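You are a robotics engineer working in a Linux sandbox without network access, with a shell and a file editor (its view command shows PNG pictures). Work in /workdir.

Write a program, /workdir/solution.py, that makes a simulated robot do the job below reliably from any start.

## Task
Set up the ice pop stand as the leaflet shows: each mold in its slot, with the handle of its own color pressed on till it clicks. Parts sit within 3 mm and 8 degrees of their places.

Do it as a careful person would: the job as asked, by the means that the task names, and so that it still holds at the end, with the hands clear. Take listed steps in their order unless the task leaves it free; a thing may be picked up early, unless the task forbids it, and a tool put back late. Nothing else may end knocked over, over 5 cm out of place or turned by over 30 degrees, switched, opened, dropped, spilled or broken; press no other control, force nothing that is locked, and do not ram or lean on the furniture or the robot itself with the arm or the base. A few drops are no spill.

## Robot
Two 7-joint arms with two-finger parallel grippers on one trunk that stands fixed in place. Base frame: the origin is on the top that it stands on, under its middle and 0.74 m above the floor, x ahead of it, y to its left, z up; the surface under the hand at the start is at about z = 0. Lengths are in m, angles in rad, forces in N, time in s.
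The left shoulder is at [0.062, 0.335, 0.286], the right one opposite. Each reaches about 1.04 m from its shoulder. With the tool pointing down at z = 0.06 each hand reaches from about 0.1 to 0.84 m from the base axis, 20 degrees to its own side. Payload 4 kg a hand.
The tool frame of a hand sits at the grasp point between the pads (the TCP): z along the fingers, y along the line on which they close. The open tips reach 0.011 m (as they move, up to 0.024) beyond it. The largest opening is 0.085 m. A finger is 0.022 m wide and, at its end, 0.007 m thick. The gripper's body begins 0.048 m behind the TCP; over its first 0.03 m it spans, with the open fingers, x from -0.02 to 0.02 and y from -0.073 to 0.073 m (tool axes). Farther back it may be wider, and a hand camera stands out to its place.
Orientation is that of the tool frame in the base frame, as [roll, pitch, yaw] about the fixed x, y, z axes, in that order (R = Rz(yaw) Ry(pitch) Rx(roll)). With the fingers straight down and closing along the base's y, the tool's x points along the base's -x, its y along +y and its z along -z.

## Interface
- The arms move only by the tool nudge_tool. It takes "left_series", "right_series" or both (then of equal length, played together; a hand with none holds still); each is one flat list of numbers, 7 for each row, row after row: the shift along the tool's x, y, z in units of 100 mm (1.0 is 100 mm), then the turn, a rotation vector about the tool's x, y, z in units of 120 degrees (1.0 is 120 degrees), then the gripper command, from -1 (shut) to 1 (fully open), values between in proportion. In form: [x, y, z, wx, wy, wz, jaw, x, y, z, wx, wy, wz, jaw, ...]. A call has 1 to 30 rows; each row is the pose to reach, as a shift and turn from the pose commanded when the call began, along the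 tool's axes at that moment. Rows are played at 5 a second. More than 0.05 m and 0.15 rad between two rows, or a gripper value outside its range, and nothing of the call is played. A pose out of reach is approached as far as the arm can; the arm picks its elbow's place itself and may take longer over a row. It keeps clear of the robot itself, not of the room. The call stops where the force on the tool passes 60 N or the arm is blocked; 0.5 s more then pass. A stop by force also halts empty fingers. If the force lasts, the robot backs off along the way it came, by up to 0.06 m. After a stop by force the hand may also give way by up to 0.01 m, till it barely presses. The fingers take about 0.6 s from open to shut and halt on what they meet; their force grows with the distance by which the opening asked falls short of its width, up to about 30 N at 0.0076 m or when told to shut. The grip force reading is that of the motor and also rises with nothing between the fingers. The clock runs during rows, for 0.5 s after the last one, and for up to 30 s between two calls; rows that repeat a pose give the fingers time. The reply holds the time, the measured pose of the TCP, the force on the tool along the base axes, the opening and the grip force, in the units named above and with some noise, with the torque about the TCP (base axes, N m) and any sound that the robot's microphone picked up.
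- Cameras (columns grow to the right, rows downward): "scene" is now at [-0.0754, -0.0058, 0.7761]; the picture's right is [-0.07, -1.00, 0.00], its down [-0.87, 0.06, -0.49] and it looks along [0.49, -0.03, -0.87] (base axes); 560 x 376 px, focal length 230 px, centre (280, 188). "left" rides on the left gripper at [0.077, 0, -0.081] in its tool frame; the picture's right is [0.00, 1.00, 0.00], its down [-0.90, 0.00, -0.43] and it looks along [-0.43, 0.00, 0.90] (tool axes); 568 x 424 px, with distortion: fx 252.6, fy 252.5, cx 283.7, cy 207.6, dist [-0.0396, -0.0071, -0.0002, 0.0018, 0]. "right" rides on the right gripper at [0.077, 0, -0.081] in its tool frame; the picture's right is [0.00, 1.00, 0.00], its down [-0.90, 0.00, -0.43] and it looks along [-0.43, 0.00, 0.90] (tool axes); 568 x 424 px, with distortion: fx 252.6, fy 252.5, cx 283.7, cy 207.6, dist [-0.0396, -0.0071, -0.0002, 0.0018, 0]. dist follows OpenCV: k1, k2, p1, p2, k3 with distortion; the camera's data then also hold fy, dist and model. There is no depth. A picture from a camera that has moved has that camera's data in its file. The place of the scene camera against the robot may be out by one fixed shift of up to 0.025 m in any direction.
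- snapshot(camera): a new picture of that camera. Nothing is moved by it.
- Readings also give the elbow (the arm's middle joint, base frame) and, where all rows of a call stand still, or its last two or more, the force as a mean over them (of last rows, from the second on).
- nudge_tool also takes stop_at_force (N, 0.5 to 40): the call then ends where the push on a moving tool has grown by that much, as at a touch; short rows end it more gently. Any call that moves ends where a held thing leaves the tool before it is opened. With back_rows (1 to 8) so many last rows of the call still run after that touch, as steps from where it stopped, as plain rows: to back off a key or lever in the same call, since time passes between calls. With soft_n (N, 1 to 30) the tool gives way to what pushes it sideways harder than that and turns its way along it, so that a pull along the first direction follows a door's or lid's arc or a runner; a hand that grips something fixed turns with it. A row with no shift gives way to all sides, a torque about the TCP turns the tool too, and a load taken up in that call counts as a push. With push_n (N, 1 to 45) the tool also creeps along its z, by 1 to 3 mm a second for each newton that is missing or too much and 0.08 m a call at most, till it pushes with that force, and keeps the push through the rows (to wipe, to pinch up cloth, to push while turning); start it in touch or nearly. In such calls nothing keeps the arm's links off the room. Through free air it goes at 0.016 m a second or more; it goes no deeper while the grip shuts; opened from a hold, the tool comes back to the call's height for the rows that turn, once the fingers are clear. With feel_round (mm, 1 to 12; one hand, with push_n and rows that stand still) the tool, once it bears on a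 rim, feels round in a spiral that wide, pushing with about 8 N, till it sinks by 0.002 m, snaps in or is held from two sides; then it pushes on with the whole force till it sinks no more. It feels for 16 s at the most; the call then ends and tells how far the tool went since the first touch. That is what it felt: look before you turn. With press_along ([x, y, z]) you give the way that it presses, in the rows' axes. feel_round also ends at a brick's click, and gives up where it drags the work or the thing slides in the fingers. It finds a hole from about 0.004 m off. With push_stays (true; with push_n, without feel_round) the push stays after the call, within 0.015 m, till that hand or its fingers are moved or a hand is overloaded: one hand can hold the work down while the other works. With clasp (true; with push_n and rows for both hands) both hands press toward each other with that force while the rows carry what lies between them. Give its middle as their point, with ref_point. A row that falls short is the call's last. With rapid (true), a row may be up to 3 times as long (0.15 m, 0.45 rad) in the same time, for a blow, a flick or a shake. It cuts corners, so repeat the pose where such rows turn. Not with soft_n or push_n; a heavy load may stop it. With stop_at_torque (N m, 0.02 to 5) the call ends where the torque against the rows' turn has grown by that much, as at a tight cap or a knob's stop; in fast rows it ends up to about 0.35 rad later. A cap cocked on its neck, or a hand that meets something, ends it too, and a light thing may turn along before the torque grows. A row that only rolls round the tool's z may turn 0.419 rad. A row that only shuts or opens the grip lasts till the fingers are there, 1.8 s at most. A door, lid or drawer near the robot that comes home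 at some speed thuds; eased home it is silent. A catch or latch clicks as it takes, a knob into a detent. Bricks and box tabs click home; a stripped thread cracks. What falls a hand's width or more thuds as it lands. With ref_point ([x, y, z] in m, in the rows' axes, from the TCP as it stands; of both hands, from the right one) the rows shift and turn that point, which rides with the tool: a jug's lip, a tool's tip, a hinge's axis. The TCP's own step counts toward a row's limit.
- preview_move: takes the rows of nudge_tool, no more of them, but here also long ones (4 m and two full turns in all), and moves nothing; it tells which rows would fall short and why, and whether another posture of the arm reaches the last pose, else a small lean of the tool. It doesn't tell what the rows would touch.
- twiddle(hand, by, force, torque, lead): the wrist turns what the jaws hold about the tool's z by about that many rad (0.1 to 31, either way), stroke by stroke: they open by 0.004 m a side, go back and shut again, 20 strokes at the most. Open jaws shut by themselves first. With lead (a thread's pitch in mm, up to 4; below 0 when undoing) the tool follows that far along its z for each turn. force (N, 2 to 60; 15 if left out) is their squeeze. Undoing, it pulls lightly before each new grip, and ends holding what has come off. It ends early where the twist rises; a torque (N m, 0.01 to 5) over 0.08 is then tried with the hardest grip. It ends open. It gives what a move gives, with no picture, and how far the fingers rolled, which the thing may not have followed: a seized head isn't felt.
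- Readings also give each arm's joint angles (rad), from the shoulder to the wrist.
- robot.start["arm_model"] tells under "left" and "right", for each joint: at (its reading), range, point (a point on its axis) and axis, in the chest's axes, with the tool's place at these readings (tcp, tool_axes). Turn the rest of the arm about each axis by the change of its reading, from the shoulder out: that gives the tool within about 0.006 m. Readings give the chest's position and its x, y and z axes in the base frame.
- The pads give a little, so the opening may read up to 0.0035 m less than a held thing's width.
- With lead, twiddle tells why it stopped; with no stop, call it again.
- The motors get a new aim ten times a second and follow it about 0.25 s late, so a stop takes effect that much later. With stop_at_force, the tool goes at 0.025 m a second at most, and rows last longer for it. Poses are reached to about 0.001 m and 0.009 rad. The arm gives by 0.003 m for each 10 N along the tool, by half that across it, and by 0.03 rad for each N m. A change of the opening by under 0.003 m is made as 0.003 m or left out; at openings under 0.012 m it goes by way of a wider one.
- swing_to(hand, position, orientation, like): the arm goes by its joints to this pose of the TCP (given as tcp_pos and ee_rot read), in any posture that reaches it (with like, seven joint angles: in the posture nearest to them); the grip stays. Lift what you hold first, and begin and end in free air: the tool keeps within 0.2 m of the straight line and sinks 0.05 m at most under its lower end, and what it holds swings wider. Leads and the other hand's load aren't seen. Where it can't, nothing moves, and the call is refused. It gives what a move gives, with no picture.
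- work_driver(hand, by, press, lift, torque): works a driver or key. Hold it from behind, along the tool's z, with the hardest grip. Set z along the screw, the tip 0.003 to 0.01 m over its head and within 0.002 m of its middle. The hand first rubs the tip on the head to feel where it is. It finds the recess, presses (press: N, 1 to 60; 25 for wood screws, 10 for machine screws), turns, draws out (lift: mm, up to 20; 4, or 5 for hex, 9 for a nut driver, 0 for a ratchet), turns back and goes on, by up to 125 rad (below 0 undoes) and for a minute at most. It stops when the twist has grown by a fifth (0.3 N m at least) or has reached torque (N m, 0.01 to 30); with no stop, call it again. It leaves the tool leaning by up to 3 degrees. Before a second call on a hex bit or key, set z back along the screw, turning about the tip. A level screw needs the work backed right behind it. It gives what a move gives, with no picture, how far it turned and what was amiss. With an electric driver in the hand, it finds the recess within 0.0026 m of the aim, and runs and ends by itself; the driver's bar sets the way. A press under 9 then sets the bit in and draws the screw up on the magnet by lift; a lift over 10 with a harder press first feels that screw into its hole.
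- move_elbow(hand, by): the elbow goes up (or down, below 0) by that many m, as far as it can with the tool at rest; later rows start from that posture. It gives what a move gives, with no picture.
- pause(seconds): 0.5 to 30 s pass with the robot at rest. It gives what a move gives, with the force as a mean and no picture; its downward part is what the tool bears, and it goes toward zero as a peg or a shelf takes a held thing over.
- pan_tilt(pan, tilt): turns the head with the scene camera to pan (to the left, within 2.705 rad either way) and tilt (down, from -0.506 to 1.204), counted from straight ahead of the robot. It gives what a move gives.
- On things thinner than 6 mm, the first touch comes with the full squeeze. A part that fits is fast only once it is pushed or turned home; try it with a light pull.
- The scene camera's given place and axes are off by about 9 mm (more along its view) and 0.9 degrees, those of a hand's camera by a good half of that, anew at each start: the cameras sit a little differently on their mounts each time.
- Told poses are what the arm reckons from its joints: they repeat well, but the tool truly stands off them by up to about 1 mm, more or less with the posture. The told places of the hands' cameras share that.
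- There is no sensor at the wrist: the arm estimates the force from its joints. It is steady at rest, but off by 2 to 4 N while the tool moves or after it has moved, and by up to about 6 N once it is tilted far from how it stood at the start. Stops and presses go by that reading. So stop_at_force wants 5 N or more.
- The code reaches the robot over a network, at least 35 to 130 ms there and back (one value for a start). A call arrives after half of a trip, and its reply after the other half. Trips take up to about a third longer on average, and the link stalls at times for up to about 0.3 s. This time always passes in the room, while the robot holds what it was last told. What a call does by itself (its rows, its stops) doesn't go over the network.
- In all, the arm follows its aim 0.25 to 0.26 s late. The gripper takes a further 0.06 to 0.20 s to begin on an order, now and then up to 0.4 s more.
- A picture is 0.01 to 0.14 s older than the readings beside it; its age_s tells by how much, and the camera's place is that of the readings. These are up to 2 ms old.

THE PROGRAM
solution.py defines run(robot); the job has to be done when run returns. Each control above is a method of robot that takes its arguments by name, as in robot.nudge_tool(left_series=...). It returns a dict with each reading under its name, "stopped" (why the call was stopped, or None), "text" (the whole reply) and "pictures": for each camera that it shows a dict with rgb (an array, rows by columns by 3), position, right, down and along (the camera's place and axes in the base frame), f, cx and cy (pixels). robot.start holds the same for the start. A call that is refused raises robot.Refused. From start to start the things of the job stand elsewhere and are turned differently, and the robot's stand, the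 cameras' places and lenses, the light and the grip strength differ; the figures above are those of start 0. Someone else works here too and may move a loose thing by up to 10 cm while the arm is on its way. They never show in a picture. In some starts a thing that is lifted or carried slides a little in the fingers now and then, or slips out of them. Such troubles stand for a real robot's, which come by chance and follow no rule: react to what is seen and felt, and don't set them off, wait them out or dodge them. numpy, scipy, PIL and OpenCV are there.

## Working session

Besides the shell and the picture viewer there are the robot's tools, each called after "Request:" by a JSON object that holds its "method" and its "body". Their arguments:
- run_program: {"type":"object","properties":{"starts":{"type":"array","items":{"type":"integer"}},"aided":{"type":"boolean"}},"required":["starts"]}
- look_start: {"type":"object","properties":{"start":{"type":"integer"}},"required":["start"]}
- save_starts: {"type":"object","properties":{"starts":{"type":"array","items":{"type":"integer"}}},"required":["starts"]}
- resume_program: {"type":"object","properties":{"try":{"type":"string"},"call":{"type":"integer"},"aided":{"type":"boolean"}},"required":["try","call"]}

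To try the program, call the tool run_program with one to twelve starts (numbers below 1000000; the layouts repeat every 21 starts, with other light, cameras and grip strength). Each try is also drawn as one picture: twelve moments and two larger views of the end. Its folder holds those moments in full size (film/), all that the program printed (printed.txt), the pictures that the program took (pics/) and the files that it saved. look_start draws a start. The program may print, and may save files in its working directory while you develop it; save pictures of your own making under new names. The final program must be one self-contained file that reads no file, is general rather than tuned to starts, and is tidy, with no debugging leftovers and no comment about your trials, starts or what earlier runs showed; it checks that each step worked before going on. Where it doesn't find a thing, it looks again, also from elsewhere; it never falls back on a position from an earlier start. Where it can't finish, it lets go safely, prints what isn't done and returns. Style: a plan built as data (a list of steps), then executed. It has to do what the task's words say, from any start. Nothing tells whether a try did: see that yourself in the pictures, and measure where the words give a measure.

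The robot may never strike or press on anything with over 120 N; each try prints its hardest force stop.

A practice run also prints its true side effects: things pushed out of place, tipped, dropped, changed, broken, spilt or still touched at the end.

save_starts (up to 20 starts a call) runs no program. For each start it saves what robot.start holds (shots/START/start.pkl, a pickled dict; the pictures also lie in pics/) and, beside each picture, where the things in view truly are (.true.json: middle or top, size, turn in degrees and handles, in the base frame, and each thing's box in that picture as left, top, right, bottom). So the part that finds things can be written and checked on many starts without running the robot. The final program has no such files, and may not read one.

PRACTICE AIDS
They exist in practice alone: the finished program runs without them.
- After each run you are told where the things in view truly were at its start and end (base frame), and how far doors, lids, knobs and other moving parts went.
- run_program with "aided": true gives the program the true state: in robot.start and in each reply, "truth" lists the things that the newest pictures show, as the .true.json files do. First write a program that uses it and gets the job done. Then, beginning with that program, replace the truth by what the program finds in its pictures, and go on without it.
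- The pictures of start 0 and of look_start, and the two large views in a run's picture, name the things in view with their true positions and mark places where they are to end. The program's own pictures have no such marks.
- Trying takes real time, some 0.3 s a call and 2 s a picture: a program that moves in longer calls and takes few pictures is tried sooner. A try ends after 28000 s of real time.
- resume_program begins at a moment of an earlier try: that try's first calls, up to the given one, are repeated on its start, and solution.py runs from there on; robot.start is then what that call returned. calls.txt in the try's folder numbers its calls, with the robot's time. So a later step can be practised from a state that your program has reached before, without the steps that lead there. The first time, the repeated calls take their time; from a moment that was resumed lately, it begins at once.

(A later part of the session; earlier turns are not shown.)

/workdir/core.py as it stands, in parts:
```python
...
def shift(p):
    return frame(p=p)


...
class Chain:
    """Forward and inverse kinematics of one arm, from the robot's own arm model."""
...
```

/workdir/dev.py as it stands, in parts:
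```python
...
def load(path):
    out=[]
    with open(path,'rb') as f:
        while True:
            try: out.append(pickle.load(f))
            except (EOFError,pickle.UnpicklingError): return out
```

View /workdir/start0/pics/000_scene.png

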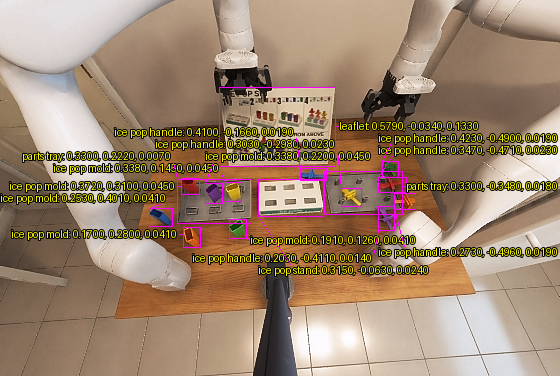

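View /workdir/v/handle.png

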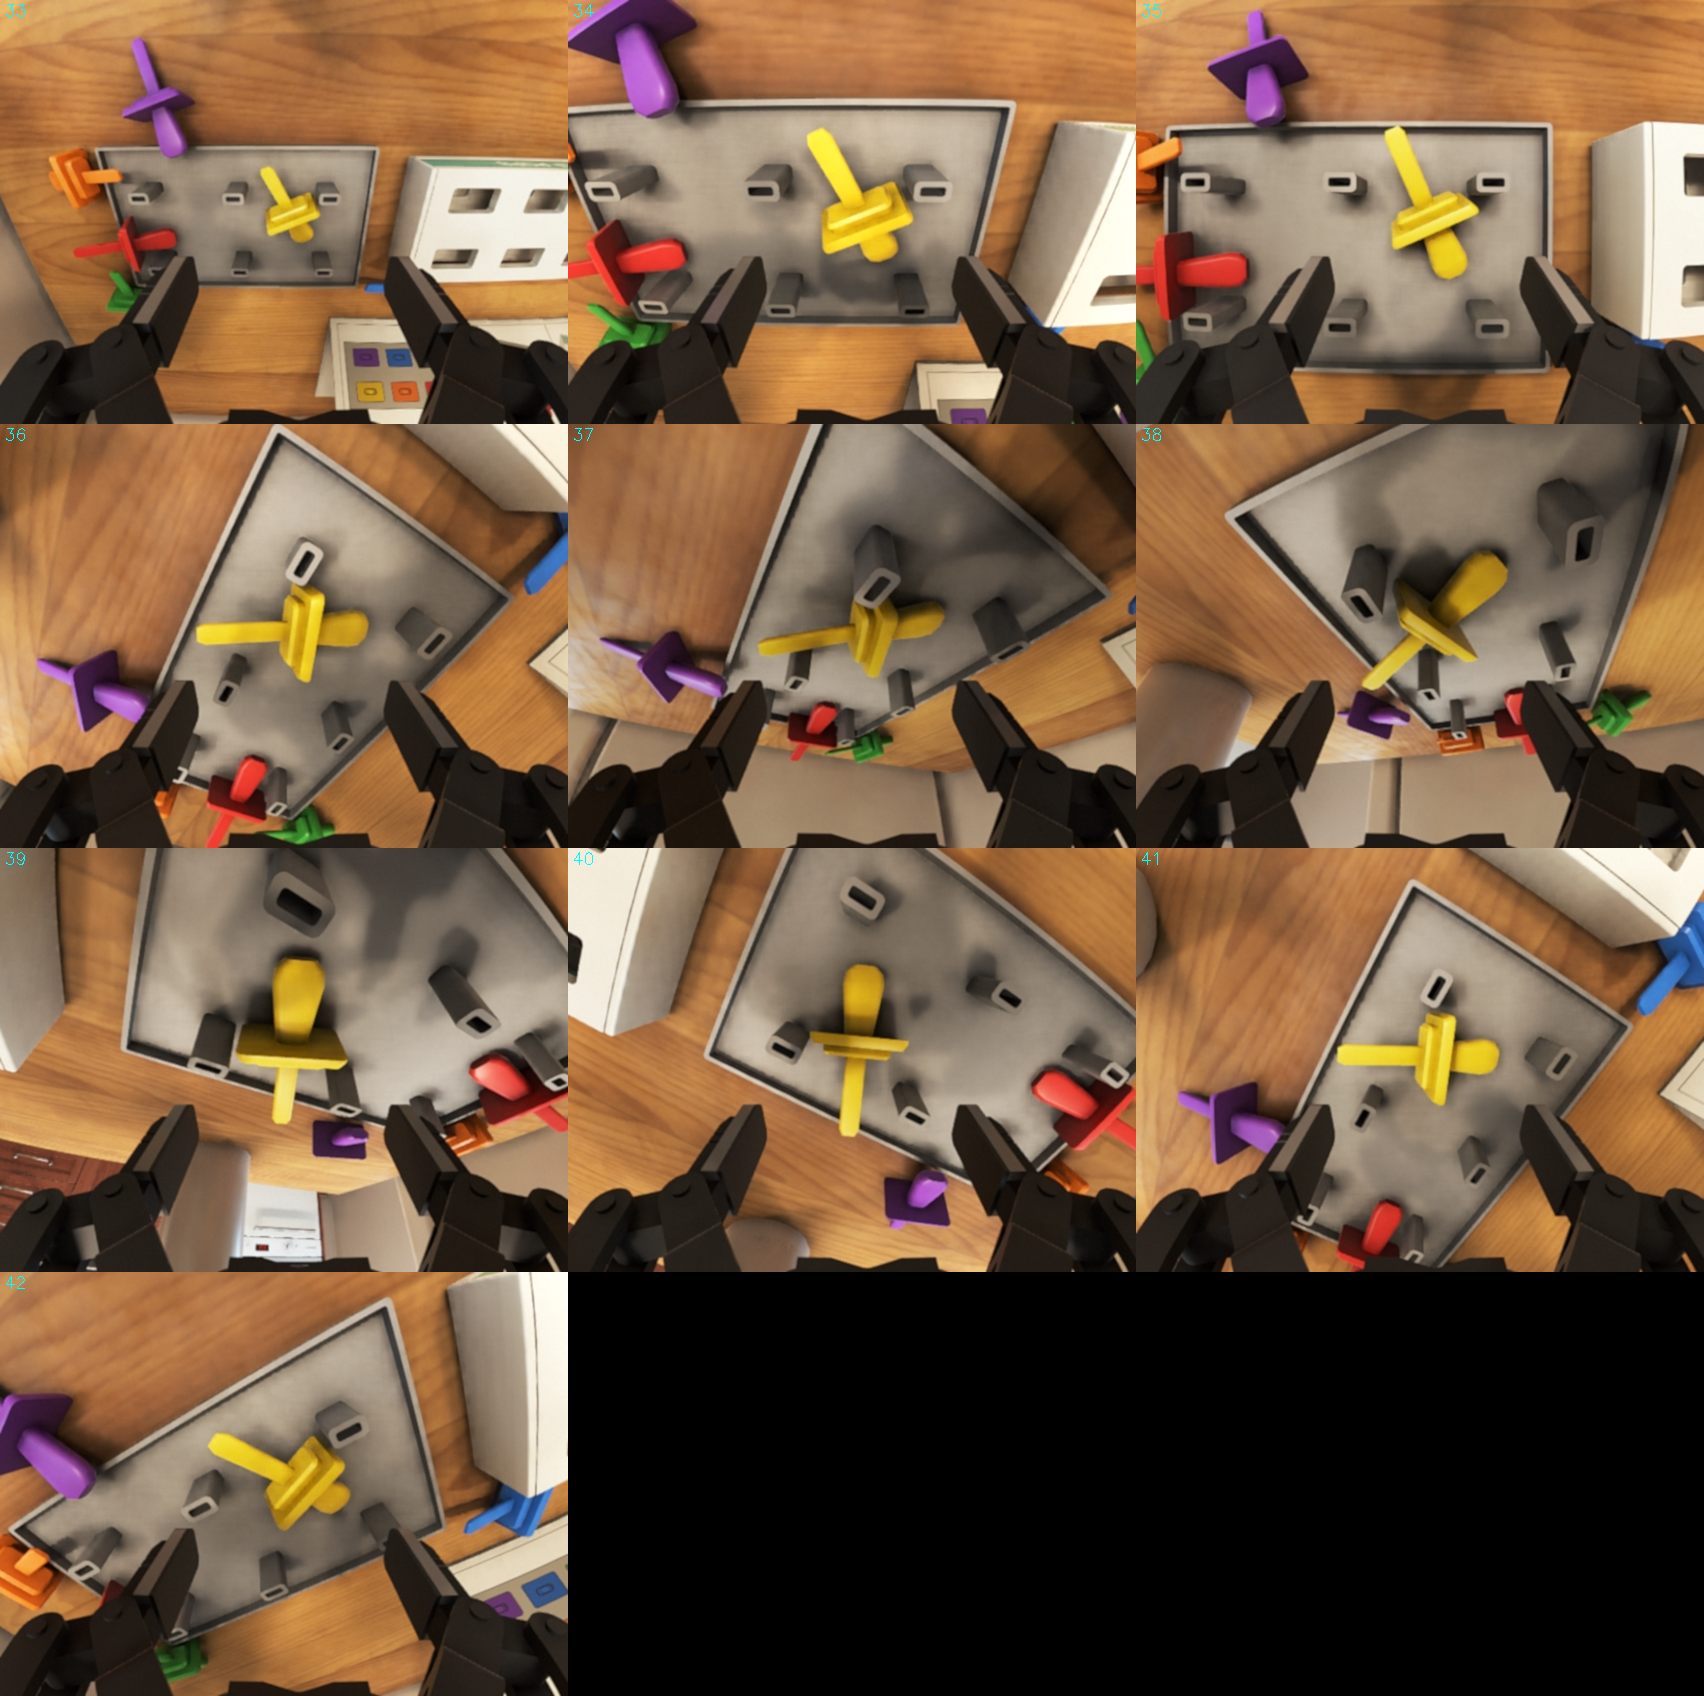

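View /workdir/v/scene0.png

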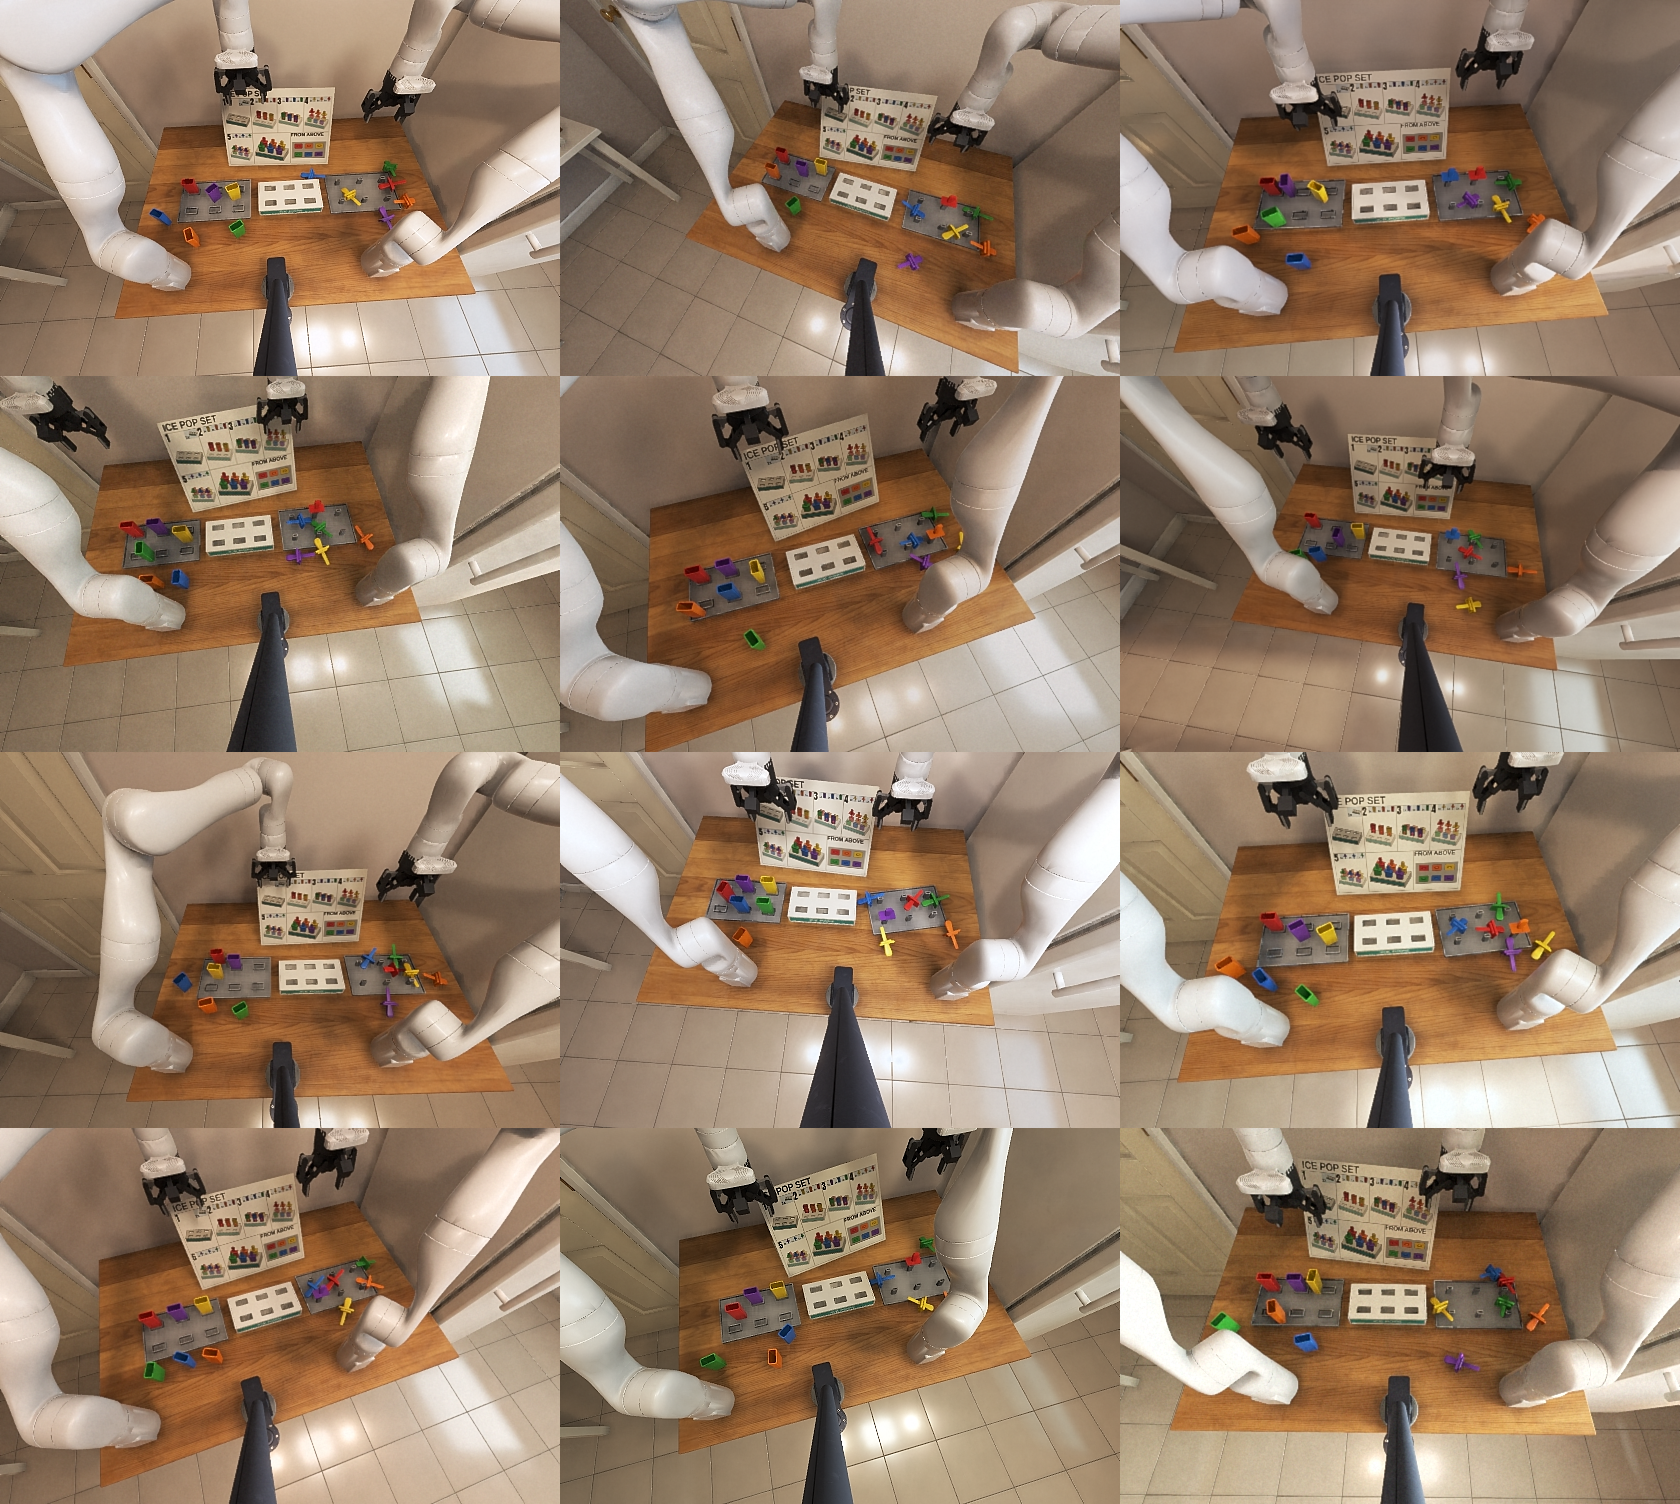

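View /workdir/v/room.png

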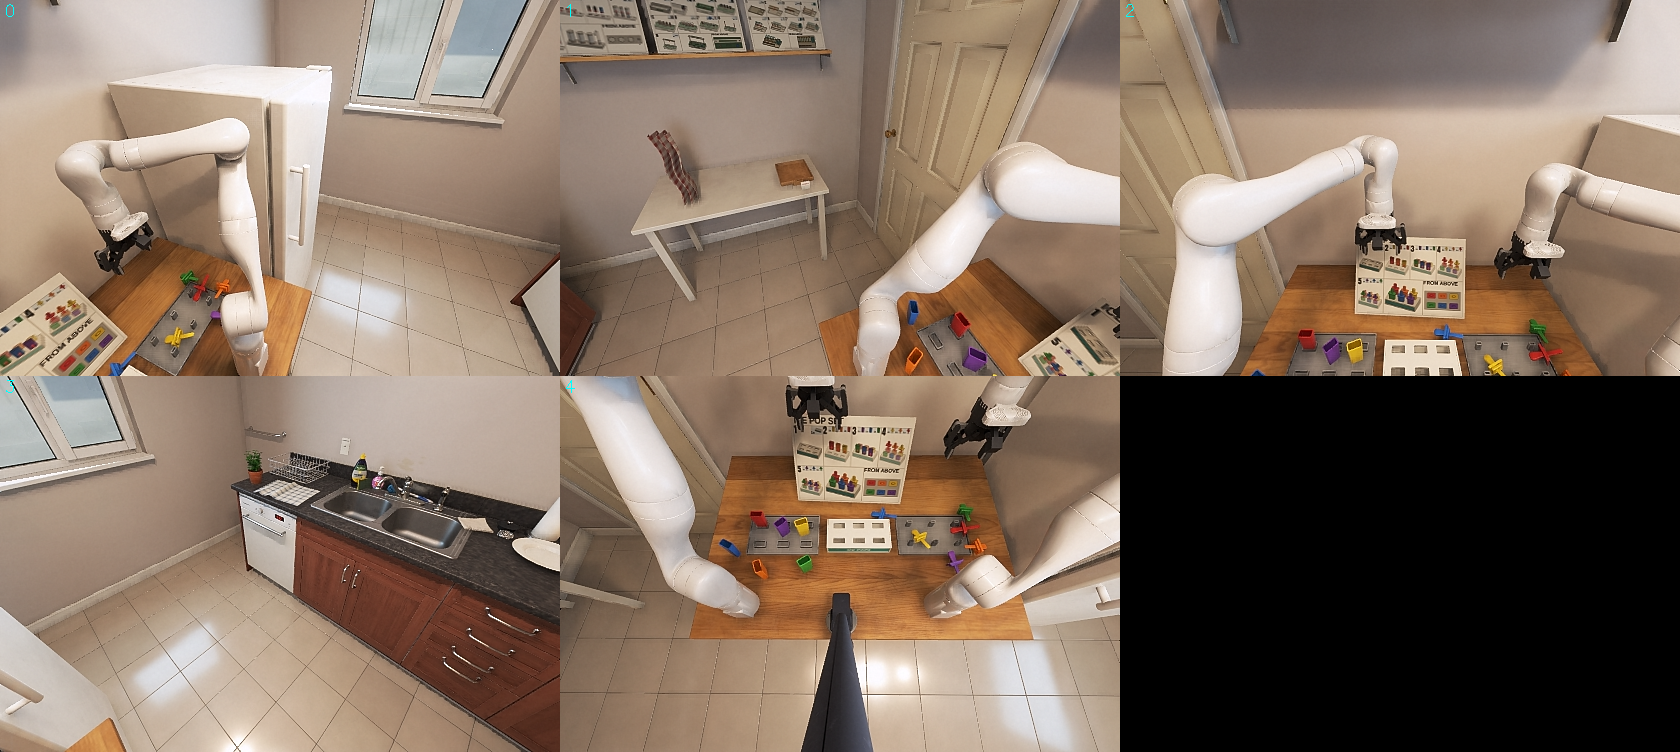

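View /workdir/runs/007_start0/film.png

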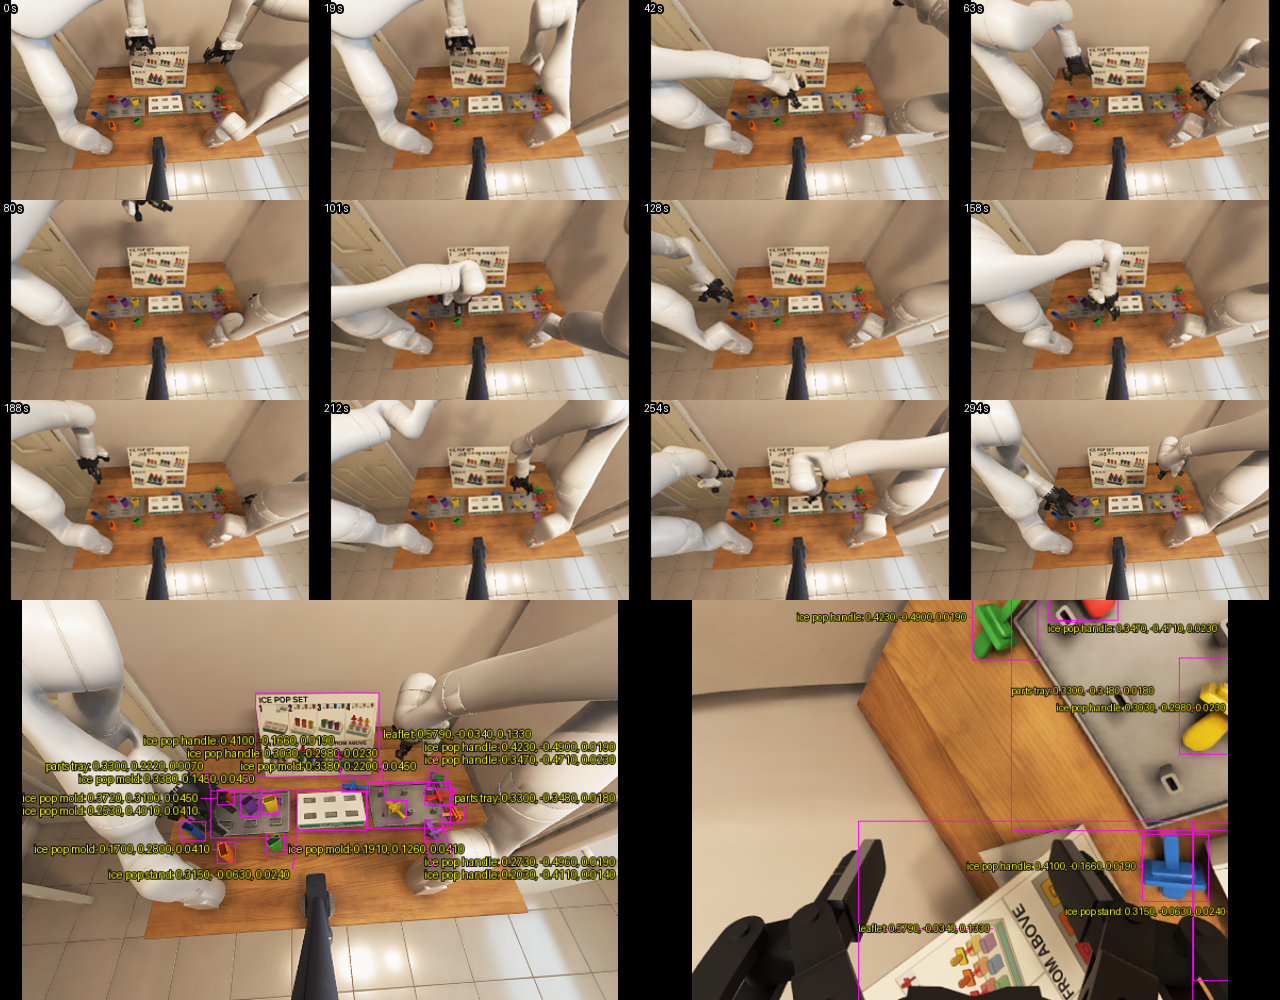

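```bash
cd /workdir; python3 - <<'E'
import pickle,numpy as np,json,glob
np.set_printoptions(precision=3,suppress=True,linewidth=160)
s=pickle.load(open('shots/0/start.pkl','rb'))
print(s.keys()); print(np.array(s['arm_model']['left']['range']).T); print({k:(v if k!='rgb' else v.shape) for k,v in s['pictures']['scene'].items()})
print(glob.glob('shots/0/**',recursive=True))
t=json.load(open(glob.glob('shots/0/**/*scene*.true.json',recursive=True)[0])); print(json.dumps(t)[:1500])
from core import *
c=Chain(s['arm_model']['left'],shift(s['chest position'])); print(c.upper,c.lower,c.reach,c.shoulder,c.axis)
for k in range(21):
    s=pickle.load(open(f'shots/{k}/start.pkl','rb')); print(k,np.array(s['left_tcp_pos']),np.array(s['right_tcp_pos']),np.array(s['right_elbow']),np.array(s['right_joint angles']),s['head pan, tilt'])
E
```

```text
dict_keys(['stopped', 'text', 'clock', 'left_tcp_pos', 'left_ee_rot', 'left_ft_force', 'left_ft_torque', 'left_finger_gap', 'left_grasp_force', 'left_joint angles', 'left_elbow', 'right_tcp_pos', 'right_ee_rot', 'right_ft_force', 'right_ft_torque', 'right_finger_gap', 'right_grasp_force', 'right_joint angles', 'right_elbow', 'chest position', 'chest axes', 'head pan, tilt', 'pictures', 'arm_model'])
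[[-3.054 -2.199 -3.054  0.035 -3.054 -2.042 -3.054]
 [ 3.054  2.199  3.054  2.531  3.054  2.042  3.054]]
{'position': array([-0.075, -0.006,  0.776]), 'right': array([-0.068, -0.998,  0.   ]), 'down': array([-0.868,  0.059, -0.494]), 'along': array([ 0.493, -0.033, -0.87 ]), 'f': 229.8, 'cx': 280.0, 'cy': 188.0, 'age_s': 0.034, 'rgb': (376, 560, 3)}
['shots/0/', 'shots/0/start.pkl', 'shots/0/pics', 'shots/0/pics/000_scene.png', 'shots/0/pics/000_left.json', 'shots/0/pics/000_left.png', 'shots/0/pics/000_scene.json', 'shots/0/pics/000_scene.true.json', 'shots/0/pics/000_right.true.json', 'shots/0/pics/000_right.png', 'shots/0/pics/000_left.true.json', 'shots/0/pics/000_right.json']
{"time_s": 0.0, "things": [{"name": "ice pop mold", "centre": [0.372, 0.31, 0.045], "size": [0.046, 0.026, 0.082], "yaw": -90.0, "tilt": 0, "foot_top_z": [0.004, 0.086], "box": [181, 178, 199, 194]}, {"name": "ice pop mold", "centre": [0.17, 0.28, 0.041], "size": [0.046, 0.026, 0.082], "yaw": -159.0, "tilt": 0, "foot_top_z": [0.0, 0.082], "box": [183, 227, 200, 247]}, {"name": "ice pop mold", "centre": [0.338, 0.145, 0.045], "size": [0.046, 0.026, 0.082], "yaw": 111.0, "tilt": 0, "foot_top_z": [0.004, 0.086], "box": [225, 182, 241, 201]}, {"name": "ice pop mold", "centre": [0.191, 0.126, 0.041], "size": [0.046, 0.026, 0.082], "yaw": 122.0, "tilt": 0, "foot_top_z": [0.0, 0.082], "box": [229, 219, 246, 238]}, {"name": "ice pop mold", "centre": [0.253, 0.401, 0.041], "size": [0.046, 0.026, 0.082], "yaw": 64.0, "tilt": 0, "foot_top_z": [0.0, 0.082], "box": [149, 208, 172, 226]}, {"name": "ice pop mold", "centre": [0.338, 0.22, 0.045], "size": [0.046, 0.026, 0.082], "yaw": 134.0, "tilt": 0, "foot_top_z": [0.004, 0.086], "box": [205, 183, 222, 203]}, {"name": "ice pop handle", "centre": [0.347, -0.471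, 0.023], "size": [0.054, 0.034, 0.102], "yaw": -178.0, "tilt": 108, "foot_top_z": [-0.008, 0.055], "box": [378, 177, 406, 192]}, {"name": "ice pop handle", "centre": [0.273, -0.496, 0.019], "size": [0.054, 0.034, 0.102], "yaw": 9.0, "tilt": 108, "foot_top_z": [-0.012, 0.051], "box": [394, 193, 415, 209]}, {"name": "ice pop handle", "centre": [0.303, -0.298, 0.023], "size": [0.054, 0.0
0.42079457946516136 0.3143639252974837 0.30950034549340555 [0.06  0.33  0.286] [[ 0.  0. -1.]
 [-0.  1.  0.]
 [ 0. -0.  1.]
 [-0.  1.  0.]
 [ 0. -0.  1.]
 [ 0.  1.  0.]
 [ 0. -0.  1.]]
0 [0.456 0.058 0.364] [ 0.421 -0.344  0.306] [ 0.184 -0.552  0.622] [-1.014  0.661 -1.665  1.684  0.658  1.539  2.438] [-0.068, 1.054]
1 [0.465 0.281 0.277] [ 0.444 -0.119  0.267] [ 0.223 -0.321  0.674] [ 0.093  0.407 -0.592  1.555  0.234  1.253  2.423] [0.339, 1.045]
2 [0.429 0.165 0.269] [ 0.475 -0.265  0.331] [ 0.223 -0.454  0.654] [-0.602  0.522 -1.244  1.447  0.494  1.518  2.517] [-0.082, 1.072]
3 [0.502 0.45  0.29 ] [ 0.536 -0.093  0.256] [ 0.298 -0.289  0.631] [ 0.195  0.618 -0.49   1.234  0.283  1.356  2.473] [-0.122, 1.201]
4 [ 0.46  -0.012  0.364] [ 0.462 -0.497  0.301] [ 0.21  -0.32   0.679] [ 0.11   0.356  0.724  1.52  -0.239  1.356 -2.508] [-0.295, 1.091]
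5 [0.443 0.444 0.305] [ 0.375 -0.032  0.299] [ 0.164 -0.251  0.686] [ 0.693  0.316 -0.086  1.506  0.028  1.321  2.36 ] [0.157, 1.143]
6 [0.543 0.014 0.281] [ 0.416 -0.349  0.328] [ 0.175 -0.55   0.626] [-1.038  0.646 -1.703  1.637  0.639  1.597  2.466] [-0.026, 0.958]
7 [0.405 0.216 0.32 ] [ 0.443 -0.123  0.281] [ 0.22  -0.327  0.675] [ 0.058  0.398 -0.635  1.529  0.243  1.295  2.421] [0.051, 1.201]
8 [0.431 0.159 0.355] [ 0.466 -0.279  0.338] [ 0.214 -0.468  0.653] [-0.682  0.527 -1.326  1.461  0.51   1.541  2.522] [-0.054, 1.107]
9 [0.542 0.043 0.302] [ 0.435 -0.326  0.355] [ 0.17  -0.495  0.657] [-0.927  0.504 -1.496  1.515  0.504  1.583  2.592] [-0.307, 1.096]
10 [0.453 0.079 0.311] [ 0.474 -0.41   0.324] [ 0.217 -0.232  0.664] [ 0.609  0.44   1.225  1.511 -0.414  1.482 -2.52 ] [-0.239, 1.164]
11 [0.391 0.242 0.294] [ 0.446 -0.111  0.301] [ 0.217 -0.316  0.676] [ 0.127  0.391 -0.574  1.457  0.216  1.356  2.429] [0.019, 1.147]
12 [0.541 0.049 0.304] [ 0.499 -0.494  0.28 ] [ 0.25  -0.316  0.661] [ 0.11   0.459  0.738  1.456 -0.312  1.346 -2.498] [-0.248, 1.03]
13 [0.455 0.068 0.259] [ 0.431 -0.331  0.335] [ 0.182 -0.523  0.639] [-0.956  0.588 -1.592  1.581  0.586  1.571  2.505] [-0.164, 1.152]
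14 [0.543 0.012 0.294] [ 0.48  -0.435  0.261] [ 0.246 -0.242  0.653] [ 0.487  0.496  1.121  1.628 -0.457  1.309 -2.435] [-0.333, 1.129]
15 [0.459 0.02  0.364] [ 0.42  -0.345  0.296] [ 0.186 -0.556  0.618] [-1.012  0.675 -1.662  1.71   0.674  1.517  2.426] [-0.038, 1.052]
16 [0.459 0.013 0.364] [ 0.356 -0.292  0.361] [ 0.136 -0.074  0.611] [-1.894 -0.674 -1.07   1.695 -0.593  1.772 -2.344] [-0.204, 1.122]
17 [0.456 0.062 0.364] [ 0.424 -0.341  0.32 ] [ 0.185 -0.545  0.626] [-0.995  0.644 -1.662  1.641  0.642  1.569  2.452] [-0.372, 1.148]
18 [0.464 0.283 0.295] [ 0.495 -0.224  0.276] [ 0.259 -0.423  0.645] [-0.401  0.562 -1.052  1.492  0.49   1.372  2.461] [-0.119, 1.107]
19 [0.367 0.082 0.333] [ 0.487 -0.242  0.326] [ 0.239 -0.436  0.652] [-0.49   0.531 -1.159  1.41   0.483  1.506  2.496] [-0.112, 1.107]
20 [0.539 0.533 0.254] [ 0.376 -0.011  0.298] [ 0.166 -0.235  0.682] [ 0.77   0.346 -0.024  1.461  0.009  1.332  2.347] [0.175, 1.108]
```

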